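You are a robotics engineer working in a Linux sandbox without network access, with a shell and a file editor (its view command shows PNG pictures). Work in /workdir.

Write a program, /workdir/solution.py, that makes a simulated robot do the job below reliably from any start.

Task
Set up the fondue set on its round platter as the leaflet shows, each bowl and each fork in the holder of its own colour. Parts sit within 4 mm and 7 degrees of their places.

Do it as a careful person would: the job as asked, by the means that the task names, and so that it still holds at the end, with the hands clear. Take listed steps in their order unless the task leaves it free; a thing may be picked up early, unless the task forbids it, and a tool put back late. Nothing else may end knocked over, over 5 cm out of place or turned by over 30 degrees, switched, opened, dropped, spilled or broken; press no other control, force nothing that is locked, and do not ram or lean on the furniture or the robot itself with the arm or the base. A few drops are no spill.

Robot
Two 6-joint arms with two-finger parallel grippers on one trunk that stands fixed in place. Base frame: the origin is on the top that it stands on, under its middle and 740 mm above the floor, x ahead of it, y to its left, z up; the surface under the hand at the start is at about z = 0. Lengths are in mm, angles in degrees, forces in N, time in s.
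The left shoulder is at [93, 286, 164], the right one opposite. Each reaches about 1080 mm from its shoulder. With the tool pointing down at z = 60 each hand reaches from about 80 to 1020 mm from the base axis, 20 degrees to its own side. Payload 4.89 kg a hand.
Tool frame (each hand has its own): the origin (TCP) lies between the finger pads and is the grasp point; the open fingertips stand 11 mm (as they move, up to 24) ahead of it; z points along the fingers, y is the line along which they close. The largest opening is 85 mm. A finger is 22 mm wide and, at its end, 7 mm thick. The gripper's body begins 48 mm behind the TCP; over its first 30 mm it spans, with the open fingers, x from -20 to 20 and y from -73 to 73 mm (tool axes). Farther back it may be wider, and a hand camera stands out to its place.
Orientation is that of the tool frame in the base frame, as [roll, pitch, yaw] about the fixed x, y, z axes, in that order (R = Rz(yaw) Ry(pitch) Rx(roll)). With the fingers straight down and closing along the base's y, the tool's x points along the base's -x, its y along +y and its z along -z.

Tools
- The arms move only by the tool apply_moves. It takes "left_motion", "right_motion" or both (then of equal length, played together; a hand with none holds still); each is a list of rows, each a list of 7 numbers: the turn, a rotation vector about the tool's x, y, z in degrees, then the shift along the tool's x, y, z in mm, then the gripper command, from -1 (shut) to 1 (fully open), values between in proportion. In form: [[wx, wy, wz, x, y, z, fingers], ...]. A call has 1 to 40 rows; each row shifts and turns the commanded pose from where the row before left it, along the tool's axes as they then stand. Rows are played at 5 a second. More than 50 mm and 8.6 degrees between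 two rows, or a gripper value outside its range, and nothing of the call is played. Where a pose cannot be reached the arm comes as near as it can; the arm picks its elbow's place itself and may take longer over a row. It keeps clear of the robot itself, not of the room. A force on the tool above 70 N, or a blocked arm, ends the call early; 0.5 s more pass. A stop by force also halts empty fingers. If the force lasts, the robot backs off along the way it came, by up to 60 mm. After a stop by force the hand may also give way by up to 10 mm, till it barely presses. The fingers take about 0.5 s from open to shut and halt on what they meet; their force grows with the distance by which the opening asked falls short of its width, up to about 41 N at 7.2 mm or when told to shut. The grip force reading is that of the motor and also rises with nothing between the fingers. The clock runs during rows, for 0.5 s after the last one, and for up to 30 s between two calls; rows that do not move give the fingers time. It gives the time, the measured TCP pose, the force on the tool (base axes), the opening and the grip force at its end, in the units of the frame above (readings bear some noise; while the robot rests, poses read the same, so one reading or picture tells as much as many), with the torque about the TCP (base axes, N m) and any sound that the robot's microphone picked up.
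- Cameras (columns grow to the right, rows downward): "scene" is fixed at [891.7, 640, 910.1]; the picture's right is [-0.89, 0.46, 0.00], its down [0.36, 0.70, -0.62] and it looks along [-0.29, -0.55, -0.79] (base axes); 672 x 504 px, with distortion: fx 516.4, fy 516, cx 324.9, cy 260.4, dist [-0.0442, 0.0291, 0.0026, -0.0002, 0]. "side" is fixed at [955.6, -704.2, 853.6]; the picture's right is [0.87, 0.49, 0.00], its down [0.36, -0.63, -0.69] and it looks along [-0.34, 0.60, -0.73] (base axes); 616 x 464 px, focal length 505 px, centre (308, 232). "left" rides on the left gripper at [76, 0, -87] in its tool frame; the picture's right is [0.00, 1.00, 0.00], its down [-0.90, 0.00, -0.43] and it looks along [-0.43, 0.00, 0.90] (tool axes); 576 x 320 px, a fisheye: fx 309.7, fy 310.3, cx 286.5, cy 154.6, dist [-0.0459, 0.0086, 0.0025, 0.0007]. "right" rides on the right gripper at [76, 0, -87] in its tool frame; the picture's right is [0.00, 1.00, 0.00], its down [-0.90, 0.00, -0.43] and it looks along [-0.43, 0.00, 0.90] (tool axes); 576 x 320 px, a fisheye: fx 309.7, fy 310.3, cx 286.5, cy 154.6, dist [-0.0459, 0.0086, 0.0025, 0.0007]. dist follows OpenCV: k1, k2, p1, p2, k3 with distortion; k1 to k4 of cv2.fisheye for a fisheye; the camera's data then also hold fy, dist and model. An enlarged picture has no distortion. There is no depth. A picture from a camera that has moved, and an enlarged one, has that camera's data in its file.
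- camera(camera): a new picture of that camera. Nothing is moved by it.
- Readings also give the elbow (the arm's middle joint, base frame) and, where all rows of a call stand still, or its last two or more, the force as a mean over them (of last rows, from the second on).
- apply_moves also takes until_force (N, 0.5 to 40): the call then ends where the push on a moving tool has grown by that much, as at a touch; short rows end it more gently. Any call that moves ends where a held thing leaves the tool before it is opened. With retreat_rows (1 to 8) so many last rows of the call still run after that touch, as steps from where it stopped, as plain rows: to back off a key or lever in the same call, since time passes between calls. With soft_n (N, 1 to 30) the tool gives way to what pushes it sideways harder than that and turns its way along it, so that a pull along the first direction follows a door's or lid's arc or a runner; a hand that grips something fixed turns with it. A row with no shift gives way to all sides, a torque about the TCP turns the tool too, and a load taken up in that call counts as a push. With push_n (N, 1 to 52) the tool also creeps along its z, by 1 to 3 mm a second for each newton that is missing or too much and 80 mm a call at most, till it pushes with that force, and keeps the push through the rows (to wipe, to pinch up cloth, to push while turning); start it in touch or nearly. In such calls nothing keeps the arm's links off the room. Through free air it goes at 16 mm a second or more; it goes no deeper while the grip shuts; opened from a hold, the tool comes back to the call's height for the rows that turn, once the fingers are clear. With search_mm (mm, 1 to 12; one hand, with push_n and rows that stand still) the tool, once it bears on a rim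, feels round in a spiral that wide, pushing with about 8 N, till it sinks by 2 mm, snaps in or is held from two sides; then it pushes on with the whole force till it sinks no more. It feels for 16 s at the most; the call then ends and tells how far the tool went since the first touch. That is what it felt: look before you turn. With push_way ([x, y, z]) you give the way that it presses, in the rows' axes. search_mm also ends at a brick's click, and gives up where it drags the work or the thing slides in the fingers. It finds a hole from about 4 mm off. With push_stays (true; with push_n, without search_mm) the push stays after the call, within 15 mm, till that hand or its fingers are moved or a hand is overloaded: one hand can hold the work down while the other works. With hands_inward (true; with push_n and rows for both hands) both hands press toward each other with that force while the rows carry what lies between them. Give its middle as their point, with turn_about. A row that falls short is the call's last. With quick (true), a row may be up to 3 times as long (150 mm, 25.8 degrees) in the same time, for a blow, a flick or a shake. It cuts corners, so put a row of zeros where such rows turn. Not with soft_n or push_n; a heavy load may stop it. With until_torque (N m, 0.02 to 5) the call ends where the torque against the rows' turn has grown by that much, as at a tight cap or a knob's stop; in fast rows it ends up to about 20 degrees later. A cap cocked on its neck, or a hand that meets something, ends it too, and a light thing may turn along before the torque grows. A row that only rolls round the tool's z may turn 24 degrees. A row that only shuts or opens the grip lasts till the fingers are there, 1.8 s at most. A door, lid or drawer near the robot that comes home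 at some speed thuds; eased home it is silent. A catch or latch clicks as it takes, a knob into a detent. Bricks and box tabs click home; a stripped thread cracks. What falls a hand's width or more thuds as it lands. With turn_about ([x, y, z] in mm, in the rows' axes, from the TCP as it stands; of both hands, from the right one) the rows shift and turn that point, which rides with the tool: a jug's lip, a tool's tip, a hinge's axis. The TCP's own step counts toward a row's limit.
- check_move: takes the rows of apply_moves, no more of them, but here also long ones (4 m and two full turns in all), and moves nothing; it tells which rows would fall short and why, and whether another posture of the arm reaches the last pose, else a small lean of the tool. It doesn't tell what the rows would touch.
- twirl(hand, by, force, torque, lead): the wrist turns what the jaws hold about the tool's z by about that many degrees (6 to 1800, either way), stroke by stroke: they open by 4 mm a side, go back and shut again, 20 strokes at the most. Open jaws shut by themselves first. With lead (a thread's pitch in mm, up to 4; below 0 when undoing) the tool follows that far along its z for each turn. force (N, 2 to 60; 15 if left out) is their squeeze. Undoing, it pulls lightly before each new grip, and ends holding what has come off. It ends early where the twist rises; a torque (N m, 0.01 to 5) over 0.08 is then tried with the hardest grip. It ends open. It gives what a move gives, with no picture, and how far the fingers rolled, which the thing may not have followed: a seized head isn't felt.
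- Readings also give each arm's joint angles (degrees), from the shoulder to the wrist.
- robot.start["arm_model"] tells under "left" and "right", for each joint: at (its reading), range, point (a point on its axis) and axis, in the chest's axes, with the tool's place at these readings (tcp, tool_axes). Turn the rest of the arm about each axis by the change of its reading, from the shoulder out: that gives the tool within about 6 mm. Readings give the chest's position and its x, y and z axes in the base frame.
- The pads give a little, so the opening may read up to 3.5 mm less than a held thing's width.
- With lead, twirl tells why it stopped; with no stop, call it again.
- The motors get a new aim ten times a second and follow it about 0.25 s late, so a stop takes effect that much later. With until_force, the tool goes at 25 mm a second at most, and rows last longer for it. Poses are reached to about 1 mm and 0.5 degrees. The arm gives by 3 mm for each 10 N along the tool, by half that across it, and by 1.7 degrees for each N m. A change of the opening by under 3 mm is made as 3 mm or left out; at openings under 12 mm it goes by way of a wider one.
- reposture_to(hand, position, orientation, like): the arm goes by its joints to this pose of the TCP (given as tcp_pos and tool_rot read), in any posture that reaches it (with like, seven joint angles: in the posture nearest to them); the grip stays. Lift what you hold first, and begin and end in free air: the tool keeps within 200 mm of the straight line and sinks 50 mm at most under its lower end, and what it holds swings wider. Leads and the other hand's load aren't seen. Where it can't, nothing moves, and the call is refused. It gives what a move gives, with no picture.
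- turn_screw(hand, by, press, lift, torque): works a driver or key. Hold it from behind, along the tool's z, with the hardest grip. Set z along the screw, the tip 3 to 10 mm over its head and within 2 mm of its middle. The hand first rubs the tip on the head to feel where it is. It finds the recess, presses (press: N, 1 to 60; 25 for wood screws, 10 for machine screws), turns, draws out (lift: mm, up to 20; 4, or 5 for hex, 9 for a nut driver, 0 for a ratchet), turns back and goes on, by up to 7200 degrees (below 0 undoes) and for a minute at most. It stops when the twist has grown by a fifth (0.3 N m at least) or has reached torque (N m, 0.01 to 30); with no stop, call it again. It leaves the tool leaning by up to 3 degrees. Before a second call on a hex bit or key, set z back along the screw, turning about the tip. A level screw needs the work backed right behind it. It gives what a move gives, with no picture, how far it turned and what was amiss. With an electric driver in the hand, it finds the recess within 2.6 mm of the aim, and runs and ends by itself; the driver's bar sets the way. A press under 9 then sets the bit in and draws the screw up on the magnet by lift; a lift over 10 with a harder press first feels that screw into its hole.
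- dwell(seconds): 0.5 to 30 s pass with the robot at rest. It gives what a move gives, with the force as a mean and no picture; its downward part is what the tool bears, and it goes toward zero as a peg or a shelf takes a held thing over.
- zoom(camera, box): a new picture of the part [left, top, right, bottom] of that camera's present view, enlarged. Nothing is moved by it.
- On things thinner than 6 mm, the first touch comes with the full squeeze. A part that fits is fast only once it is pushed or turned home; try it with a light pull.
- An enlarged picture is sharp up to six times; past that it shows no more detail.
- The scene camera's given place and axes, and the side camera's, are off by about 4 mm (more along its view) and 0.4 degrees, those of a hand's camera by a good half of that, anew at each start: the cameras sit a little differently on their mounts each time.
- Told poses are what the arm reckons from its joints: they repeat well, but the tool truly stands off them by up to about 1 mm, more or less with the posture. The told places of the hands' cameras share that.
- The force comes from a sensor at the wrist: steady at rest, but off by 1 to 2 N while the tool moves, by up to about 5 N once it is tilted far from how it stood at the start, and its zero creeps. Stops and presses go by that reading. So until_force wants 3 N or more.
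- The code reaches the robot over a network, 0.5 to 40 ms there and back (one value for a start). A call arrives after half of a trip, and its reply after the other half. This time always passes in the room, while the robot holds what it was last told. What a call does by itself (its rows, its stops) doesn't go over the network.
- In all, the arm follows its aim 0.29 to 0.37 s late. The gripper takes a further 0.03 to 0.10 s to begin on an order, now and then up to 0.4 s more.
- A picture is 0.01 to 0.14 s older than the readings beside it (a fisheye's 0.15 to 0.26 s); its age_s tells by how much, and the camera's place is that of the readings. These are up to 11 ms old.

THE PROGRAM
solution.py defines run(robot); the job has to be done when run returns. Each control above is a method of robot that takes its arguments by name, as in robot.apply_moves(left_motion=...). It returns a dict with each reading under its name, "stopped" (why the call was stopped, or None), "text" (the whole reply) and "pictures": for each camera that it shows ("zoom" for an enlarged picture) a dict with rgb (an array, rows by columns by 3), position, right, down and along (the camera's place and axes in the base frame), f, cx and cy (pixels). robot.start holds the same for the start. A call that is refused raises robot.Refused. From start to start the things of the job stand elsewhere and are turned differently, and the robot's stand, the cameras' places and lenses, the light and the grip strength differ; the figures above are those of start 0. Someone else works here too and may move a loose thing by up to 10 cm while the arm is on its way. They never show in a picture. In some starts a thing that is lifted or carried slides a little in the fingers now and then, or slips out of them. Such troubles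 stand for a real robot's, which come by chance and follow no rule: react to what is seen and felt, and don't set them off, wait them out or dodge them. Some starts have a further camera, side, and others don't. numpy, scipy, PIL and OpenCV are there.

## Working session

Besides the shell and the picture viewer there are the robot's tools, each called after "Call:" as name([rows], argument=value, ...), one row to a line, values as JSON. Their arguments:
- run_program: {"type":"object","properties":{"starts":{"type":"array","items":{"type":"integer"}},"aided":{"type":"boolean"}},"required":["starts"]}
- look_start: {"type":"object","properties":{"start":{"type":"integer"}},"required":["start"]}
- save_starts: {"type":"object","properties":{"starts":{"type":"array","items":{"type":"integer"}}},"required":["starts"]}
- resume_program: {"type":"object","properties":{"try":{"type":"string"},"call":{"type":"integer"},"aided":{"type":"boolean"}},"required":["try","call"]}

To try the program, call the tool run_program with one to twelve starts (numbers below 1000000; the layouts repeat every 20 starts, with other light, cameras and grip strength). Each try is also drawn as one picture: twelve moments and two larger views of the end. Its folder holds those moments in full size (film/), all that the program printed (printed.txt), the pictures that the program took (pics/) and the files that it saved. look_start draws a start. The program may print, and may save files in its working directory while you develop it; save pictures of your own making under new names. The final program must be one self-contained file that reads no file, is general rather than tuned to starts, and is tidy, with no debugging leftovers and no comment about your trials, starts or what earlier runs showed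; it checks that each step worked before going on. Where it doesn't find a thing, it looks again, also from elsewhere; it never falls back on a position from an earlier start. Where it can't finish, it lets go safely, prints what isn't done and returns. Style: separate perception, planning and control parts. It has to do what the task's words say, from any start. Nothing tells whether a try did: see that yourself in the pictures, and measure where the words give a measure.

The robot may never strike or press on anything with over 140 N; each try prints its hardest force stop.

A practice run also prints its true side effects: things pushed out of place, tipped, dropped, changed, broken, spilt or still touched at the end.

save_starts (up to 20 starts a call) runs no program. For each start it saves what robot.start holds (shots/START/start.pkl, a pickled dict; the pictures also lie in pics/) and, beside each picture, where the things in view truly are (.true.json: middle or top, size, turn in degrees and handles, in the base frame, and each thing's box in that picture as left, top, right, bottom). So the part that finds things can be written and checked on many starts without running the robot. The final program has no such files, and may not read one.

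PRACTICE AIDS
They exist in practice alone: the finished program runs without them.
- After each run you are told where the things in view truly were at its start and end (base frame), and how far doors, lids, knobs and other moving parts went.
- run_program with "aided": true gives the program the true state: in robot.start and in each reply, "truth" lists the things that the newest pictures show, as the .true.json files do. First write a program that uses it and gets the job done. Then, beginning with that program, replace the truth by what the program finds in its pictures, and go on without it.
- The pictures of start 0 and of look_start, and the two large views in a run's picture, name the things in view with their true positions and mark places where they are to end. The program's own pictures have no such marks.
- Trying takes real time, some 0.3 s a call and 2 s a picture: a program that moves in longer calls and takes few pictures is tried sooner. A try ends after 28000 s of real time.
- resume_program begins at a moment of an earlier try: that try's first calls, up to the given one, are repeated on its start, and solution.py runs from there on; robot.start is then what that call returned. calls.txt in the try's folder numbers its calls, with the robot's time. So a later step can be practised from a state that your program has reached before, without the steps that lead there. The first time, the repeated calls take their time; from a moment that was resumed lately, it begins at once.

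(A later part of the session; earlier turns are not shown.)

View /workdir/v/a.png

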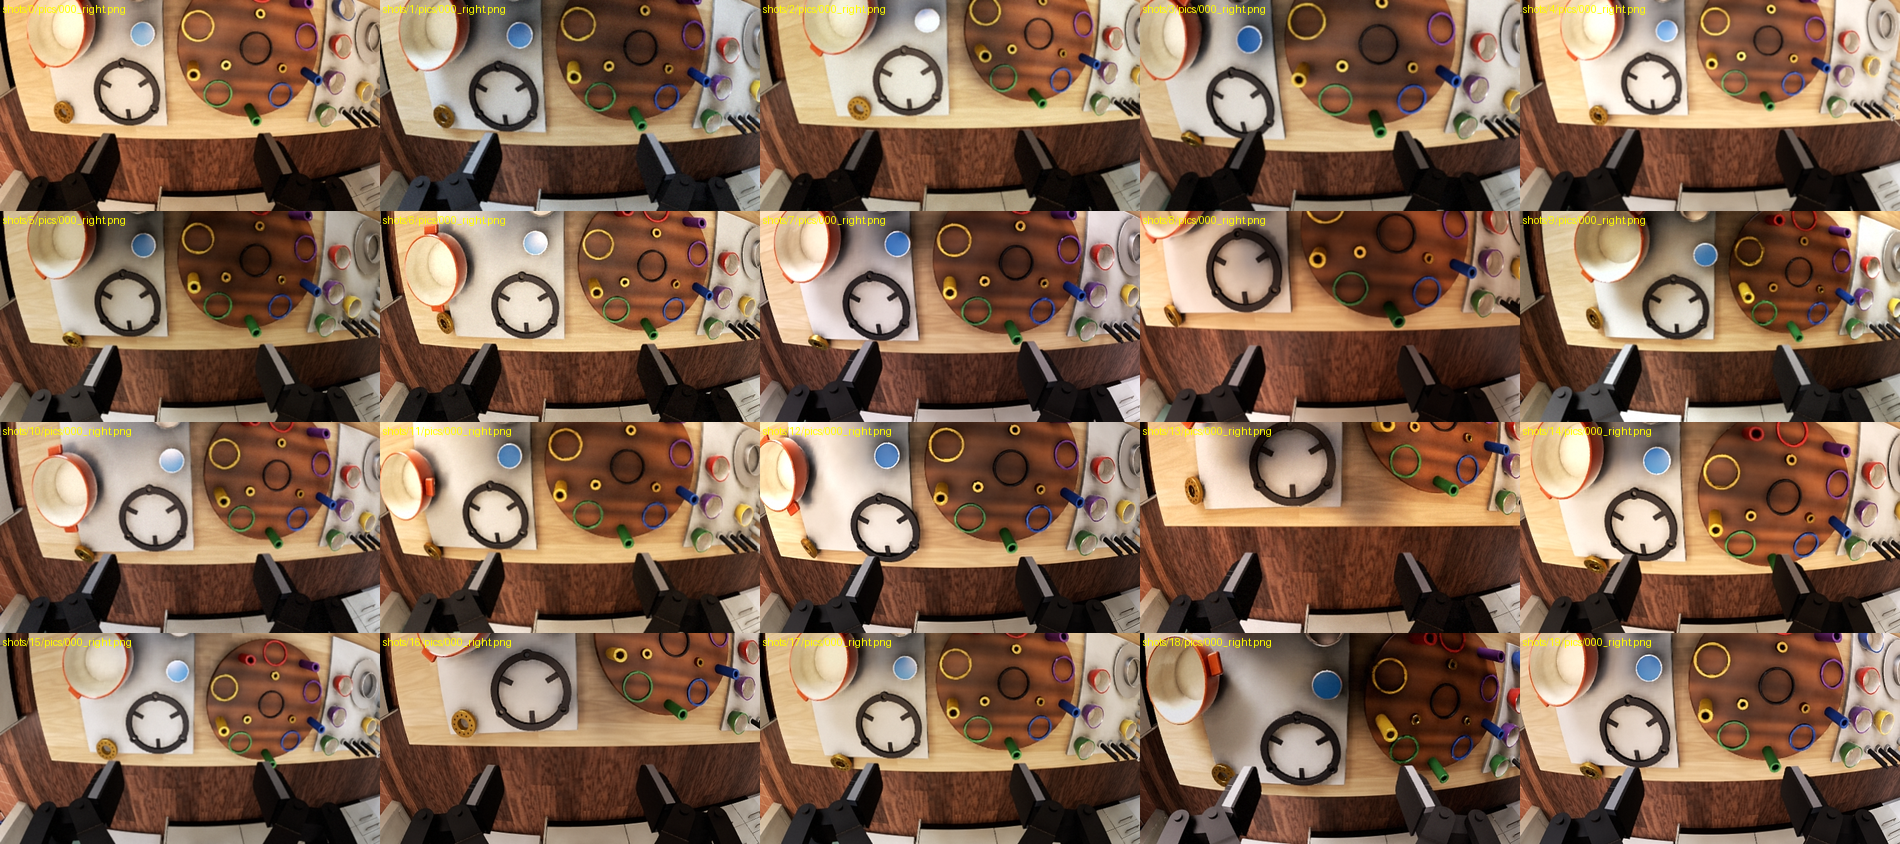

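```bash
cd /workdir && ls && ls dev runs && cat dev/xlib.py
```

```text
dev
mont.py
pics
runs
shots
solution.py
start0
tr.py
v
dev:
cal0.pkl
cal_left.pkl
cal_right.pkl
core.py
e1.py
e2.py
e3.py
e4.py
e5.py
leafv.pkl
m1.py
m2.py
m3.py
m4.py
m5.py
m6.py
xlib.py

runs:
002_start0
003_start0
004_start0
005_start0
006_start0
007_start0
import numpy as np, pickle, cv2
from scipy.spatial.transform import Rotation as Rot
def Rz(a): return Rot.from_euler('z',a,degrees=True).as_matrix()
DOWN=np.diag([-1.,1,-1])
def down(yaw=0,pitch=0): return Rz(yaw)@DOWN@Rot.from_euler('y',pitch,degrees=True).as_matrix()
CAMP=np.array([76.,0,-87])
def campose(c,yaw=0,pitch=25.45):
    R=down(yaw,pitch); return np.array(c,float)-R@CAMP,R
class X:
    def __init__(s,robot):
        s.r=robot; s.last=robot.start; s.g={'left':1.,'right':1.}; s.log=[]
        s.cmd={h:s.meas(h) for h in('left','right')}
    def pose(s,h): return s.cmd[h]
    def meas(s,h):
        return np.array(s.last[h+'_tcp_pos'],float),Rot.from_euler('xyz',s.last[h+'_tool_rot'],degrees=True).as_matrix()
    def rows(s,h,p1,R1,step=40,turn=8,g=None):
        p,R=s.pose(h); p1=np.array(p1,float)
        if R1 is None: R1=R
        w=Rot.from_matrix(R.T@R1).as_rotvec(degrees=True)
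        n=int(max(1,np.ceil(np.linalg.norm(p1-p)/step),np.ceil(np.linalg.norm(w)/turn)))
        if g is not None: s.g[h]=g
        out=[]
        for i in range(n):
            out.append(list(w/n)+list(R.T@(p1-p)/n)+[s.g[h]])
            R=R@Rot.from_rotvec(w/n,degrees=True).as_matrix()
        return [[float(v) for v in r] for r in out]
    def go(s,h,p1,R1=None,step=40,turn=8,g=None,say=True,**kw):
        rows=s.rows(h,p1,R1,step,turn,g)
        for i in range(0,len(rows),40):
            s.last=s.r.apply_moves(**{h+'_motion':rows[i:i+40]},**kw)
            if s.last['stopped']: break
        s.cmd[h]=s.meas(h) if s.last['stopped'] else (np.array(p1,float),s.cmd[h][1] if R1 is None else R1)
        if say: s.say(h,np.round(p1,1))
        return s.last
    def say(s,h,tag=''):
        L=s.last
        print(h,tag,'->',L[h+'_tcp_pos'],L[h+'_tool_rot'],'F',L[h+'_force'],'M',L[h+'_moment'],'w',L[h+'_grip_width'],L[h+'_grip_force'],'t',L['time'],L['stopped'],list(L.get('pictures',{})))
    def grip(s,h,w,n=3):
        s.g[h]=float(np.clip(w/42.5-1,-1,1))
        s.last=s.r.apply_moves(**{h+'_motion':[[0,0,0,0,0,0,s.g[h]]]*n}); s.say(h,'grip %s'%w)
    def snap(s,h,tag,box=None):
        r=s.r.camera(camera=h) if box is None else s.r.zoom(camera=h,box=[int(b) for b in box])
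        pic=r['pictures'][h if box is None else 'zoom']
        s.log.append(dict(tag=tag,cam=h,pic=dict(pic),truth=r.get('truth'),last={k:v for k,v in s.last.items() if k not in('pictures','arm_model')}))
        return r
    def save(s): pickle.dump(s.log,open('log.pkl','wb'))
def _zoomat(s,cam,tag,P,half,camdata=None):
    if cam in('left','right'):
        p,R=s.pose(cam); c=p+R@CAMP
        a=R@np.array([-.4297,0,.903]); r=R@np.array([0,1.,0]); d=np.cross(a,r)
        v=np.array(P,float)-c; X_,Y_,Z_=v@r,v@d,v@a
        th=np.arctan2(np.hypot(X_,Y_),Z_); k=310*th*(1-.046*th*th)/max(1e-6,np.hypot(X_,Y_))
        u,w=286.5+k*X_,154.6+k*Y_; hp=half*310/np.linalg.norm(v); W,H=576,320
    else:
        q=s.r.start['pictures'][cam]; v=np.array(P,float)-q['position']; Z_=v@q['along']
        u,w=q['cx']+q['f']*(v@q['right'])/Z_,q['cy']+q['f']*(v@q['down'])/Z_; hp=half*q['f']/Z_; H,W=q['rgb'].shape[:2]
    return s.snap(cam,tag,[max(0,u-hp),max(0,w-hp),min(W,u+hp),min(H,w+hp)])
X.zoomat=_zoomat
def _still(s,h,n=3):
    s.last=s.r.apply_moves(**{h+'_motion':[[0,0,0,0,0,0,s.g[h]]]*n})
X.still=_still
def _look(s,h,P,dist,yaw,elev):
    a=Rz(yaw)@np.array([np.cos(np.radians(elev)),0,-np.sin(np.radians(elev))])
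    s.go(h,*campose(np.array(P,float)-a*dist,yaw,25.45-(90-elev)),say=False); s.still(h)
X.look=_look
```

```bash
cd /workdir && cat dev/core.py && cat dev/m3.py
```

```text
import numpy as np, cv2
from scipy.spatial.transform import Rotation as Rot
class View:
    def __init__(s,pic):
        s.rgb=np.asarray(pic['rgb']); s.img=cv2.GaussianBlur(s.rgb.astype(np.float32),(0,0),.8)
        s.p0=np.array(pic['position'],float); A=np.array([pic['right'],pic['down'],pic['along']],float).T
        u,_,vt=np.linalg.svd(A); s.A0=u@vt
        s.f=np.array([pic['f'],pic.get('fy',pic['f'])]); s.c=np.array([pic['cx'],pic['cy']])-.5
        s.model=pic.get('model'); s.k=pic.get('dist'); s.fix(np.zeros(6))
    def fix(s,d):
        s.p=s.p0+s.A0@d[:3]; s.A=s.A0@Rot.from_rotvec(d[3:],degrees=True).as_matrix()
    def project(s,P):
        q=(np.asarray(P,float)-s.p)@s.A
        if s.model=='fisheye':
            r=np.hypot(q[...,0],q[...,1])+1e-9; t=np.arctan2(r,q[...,2]); t2=t*t; k=s.k
            x=q[...,:2]*(t*(1+t2*(k[0]+t2*(k[1]+t2*(k[2]+t2*k[3]))))/r)[...,None]
        else: x=q[...,:2]/q[...,2:]
        return x*s.f+s.c
    def at(s,uv):
        sh=uv.shape[:-1]; m=uv.reshape(-1,sh[-1],2).astype(np.float32) if len(sh)>1 else uv[None].astype(np.float32)
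        return cv2.remap(s.img,m[...,0],m[...,1],cv2.INTER_LINEAR,borderMode=cv2.BORDER_REPLICATE).reshape(sh+(3,))
    def hit(s,uv,z):
        d=s.A@np.array([(uv[0]-s.c[0])/s.f[0],(uv[1]-s.c[1])/s.f[1],1]); return s.p+d*(z-s.p[2])/d[2]
def radial(v,c,z,rmax,step=.05,ang=(0,360)):
    r=np.arange(0,rmax,step); a=np.radians(np.arange(ang[0],ang[1],2.))
    P=np.stack([c[0]+r[None]*np.cos(a)[:,None],c[1]+r[None]*np.sin(a)[:,None],np.full((len(a),len(r)),z)],-1)
    I=v.at(v.project(P)); g=np.linalg.norm(np.gradient(I,axis=1),axis=2)/step
    return r,np.median(g,axis=0)
def centre(v,c,z,rmax,rmin=0):
    from scipy.optimize import minimize
    def E(c):
        r,g=radial(v,c,z,rmax,.1); return -np.sum(g[r>rmin]**3)
    c=np.array(c,float)
    for st,n in((1,5),(.3,3),(.1,3)):
        G=[c+np.array([i,j])*st for i in range(-n,n+1) for j in range(-n,n+1)]; c=min(G,key=E)
    return c
def peaks(v,c,z,rmax):
    from scipy.signal import find_peaks
    r,g=radial(v,c,z,rmax); i,_=find_peaks(g,prominence=g.max()*.05); return [(round(r[k],2),int(g[k])) for k in i]
def circle(c,r,n=48,R=None):
    a=np.linspace(0,2*np.pi,n,endpoint=False); e=np.stack([np.cos(a),np.sin(a),0*a],1); t=np.stack([-np.sin(a),np.cos(a),0*a],1)
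    if R is not None: e,t=e@R.T,t@R.T
    return np.asarray(c,float)+r*e,t
def edges(v,P,T,gate):
    uv=v.project(P); t=v.project(P+.01*T)-uv; t/=np.linalg.norm(t,axis=1,keepdims=True); n=t[:,::-1]*[1,-1]
    px=v.f[0]/np.linalg.norm(P-v.p,axis=1).mean(); g=max(gate*px,1.2); s=np.arange(-np.ceil(g)-1,np.ceil(g)+1.01,.5)
    I=v.at(uv[:,None]+s[None,:,None]*n[:,None]); G=np.linalg.norm(I[:,2:]-I[:,:-2],axis=2); s=s[1:-1]
    pk=(G[:,1:-1]>=G[:,2:])&(G[:,1:-1]>G[:,:-2]); sc=pk*np.sqrt(G[:,1:-1])*np.exp(-(s[1:-1]/g)**2); k=sc.argmax(1)+1; i=np.arange(len(P))
    a,b,c=G[i,k-1],G[i,k],G[i,k+1]; d=s[k]+.25*(a-c)/np.minimum(a-2*b+c,-1e-6)
    H,W=v.rgb.shape[:2]; ok=(uv>3).all(1)&(uv<[W-4,H-4]).all(1)&(sc.max(1)>0)
    return uv+d[:,None]*n,n,ok*b*b/(b*b+16),px
def refine(views,model,x,prior,gates,cam=None):
    x=np.array(x,float); x0=x.copy(); prior=np.array(prior,float)
    def pr(v,x):
        if cam is not None: v.fix(x[cam])
        return v.project(model(x)[0])
    for gate in gates:
        A=np.diag(1/prior**2); b=(x0-x)/prior**2; res=[]
        for v in views:
            u0=pr(v,x); P,T=model(x); e,n,w,px=edges(v,P,T,gate); r=((e-u0)*n).sum(1)/px
            J=np.stack([((pr(v,x+1e-3*np.eye(len(x))[j])-u0)*n).sum(1)*1e3/px for j in range(len(x))],1); pr(v,x)
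            res.append(np.abs(r[w>.5])); w=w/(1+(r/(.5*gate))**2)/.3**2
            A=A+J.T@(J*w[:,None]); b=b+J.T@(w*r)
        x=x+np.linalg.solve(A,b)
    if cam is not None:
        for v in views: v.fix(x[cam])
    return x,np.median(np.concatenate(res))
def draw(v,P,name=None):
    im=v.rgb.copy()
    for u in v.project(P):
        if np.all(np.abs(u)<3000): cv2.circle(im,(int(u[0]*16),int(u[1]*16)),12,(0,255,255),-1,cv2.LINE_AA,4)
    return im
class Plan:
    def __init__(s,v,c,z,half,step,soft=3.):
        s.step=step; s.z=z; n=int(half/step); g=np.arange(-n,n+1)*step; s.xs=c[0]+g; s.ys=c[1]+g
        P=np.stack(np.broadcast_arrays(s.xs[:,None],s.ys[None,:],z),-1); uv=v.project(P); H,W=v.rgb.shape[:2]
        s.img=v.at(uv); s.ok=(uv>1).all(-1)&(uv<[W-2,H-2]).all(-1)
        I=cv2.GaussianBlur(s.img,(0,0),.7)
        gx=cv2.Sobel(I,cv2.CV_32F,0,1)/8; gy=cv2.Sobel(I,cv2.CV_32F,1,0)/8
        xx,yy,xy=(gx*gx).sum(-1),(gy*gy).sum(-1),(gx*gy).sum(-1); m=np.sqrt(xx+yy)+1e-6
        w=s.ok/(m*(m+soft)); s.a=((xx-yy)*w).astype(np.float32); s.b=(2*xy*w).astype(np.float32)
    def rings(s,radii):
        n=int(max(radii)/s.step)+2; g=np.arange(-n,n+1)*s.step; X,Y=g[:,None],g[None,:]; r=np.hypot(X,Y)+1e-6
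        w=sum((lambda k:k/k.sum())(np.clip(1-np.abs(r-q)/s.step,0,1)) for q in radii)/len(radii)
        f=lambda a,k:cv2.filter2D(a,-1,k.astype(np.float32),borderType=cv2.BORDER_CONSTANT)
        return f(s.a,w*(X*X-Y*Y)/r**2)+f(s.b,w*2*X*Y/r**2)
def locate(v,c,z,radii,reach,step=.2,soft=8.):
    p=Plan(v,c,z,max(radii)+reach+2*step,step,soft); S=p.rings(radii)
    M=np.hypot(p.xs[:,None]-c[0],p.ys[None]-c[1])<reach; i,j=np.unravel_index(np.argmax(np.where(M,S,-1)),S.shape)
    o=lambda a,b,c:.5*(a-c)/min(a-2*b+c,-1e-9)
    return np.array([p.xs[i]+step*o(*S[i-1:i+2,j]),p.ys[j]+step*o(*S[i,j-1:j+2]),z]),float(S[i,j])
import pickle,sys; sys.path.insert(0,'dev'); from core import *
from scipy.optimize import least_squares
np.set_printoptions(precision=2,suppress=True,linewidth=160)
LL=pickle.load(open('runs/006_start0/log.pkl','rb'))
def feats(x):
    c=np.array([x[0],x[1],0]); e=lambda a:np.array([np.cos(np.radians(a+x[2])),np.sin(np.radians(a+x[2])),0]); Z=np.array([0,0,1.])
    return [c+x[3]*e(180+72*k)+Z*x[4] for k in range(5)]+[c+x[5]*e(72*k)+Z*x[6] for k in range(5)]+[c+x[7]*e(180+120*k)+Z*x[8] for k in range(3)]+[c+Z*x[9]]
RAD=[(26.3,28.4)]*5+[(7.3,10)]*5+[(5.4,9)]*3+[(31.1,33.2)]
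for h in('right','left'):
    V=[View(l['pic']) for l in LL if l['cam']==h]
    x=np.array([537,6,-1,120,24,125,82,68,32,24,0,0,0,0,0,0.])
    for reach in(7,1.5,1):
        obs=[]
        for i,v in enumerate(V):
            v.fix(x[10:])
            for k,P in enumerate(feats(x)):
                u=v.project(P)
                if u.min()<10 or u[0]>v.rgb.shape[1]-10 or u[1]>v.rgb.shape[0]-10: continue
                c,s=locate(v,P,P[2],RAD[k],reach,.3)
                if s>.25: obs.append((i,k,v.project(c),v.f[0]/np.linalg.norm(P-v.p),s))
        def res(x):
            F=feats(x); [v.fix(x[10:]) for v in V]
            return np.concatenate([(V[i].project(F[k])-u)/px for i,k,u,px,s in obs])
        x=least_squares(res,x,loss='cauchy',f_scale=.3).x; r=res(x).reshape(-1,2)
        print(h,x,len(obs),np.median(np.abs(r)))
    for i in range(len(V)):
        m=[o[0]==i for o in obs]; print('  ',i,sum(m),np.median(r[m],0),r[m].std(0),np.round([o[4] for o in obs if o[0]==i],1))
    pickle.dump(x,open('dev/cal_%s.pkl'%h,'wb'))
    if h=='right':
        F=feats(x); P=np.concatenate([circle(F[k],q,40)[0] for k in range(14) for q in RAD[k]]); ims=[draw(v,P) for v in (V[0],V[1],V[6])]
        cv2.imwrite('v/a.png',np.hstack(ims)[...,::-1])
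        L={l['tag']:View(l['pic']) for l in pickle.load(open('runs/004_start0/log.pkl','rb'))}
        for v in L.values(): v.fix(x[10:])
        f=lambda p:[(float(a),b) for a,b in p]
        for tag,c,z,rm,r0 in(('socket',[570,-53.5],x[8],12,3),('tube',[575,-113],82,13,0),('ring',[537,6],x[9],38,20),('cup',[423,-208],46,32,26),('tin',[510,-205],33,26,15),('trivet',[633,-255],20,82,50),('crown',[677,-428],28,32,10),('pan',[475,-365],84,80,60)):
            v=L[tag+'_top']; c=centre(v,c,z,rm,r0); print(tag,c.round(1),f(peaks(v,c,z,rm)))
        v=L['ring_top']
        v=V[8]; print('bowlring',f(peaks(v,F[1],x[4],32)), f(peaks(v,F[13],17,155))[-3:])
```

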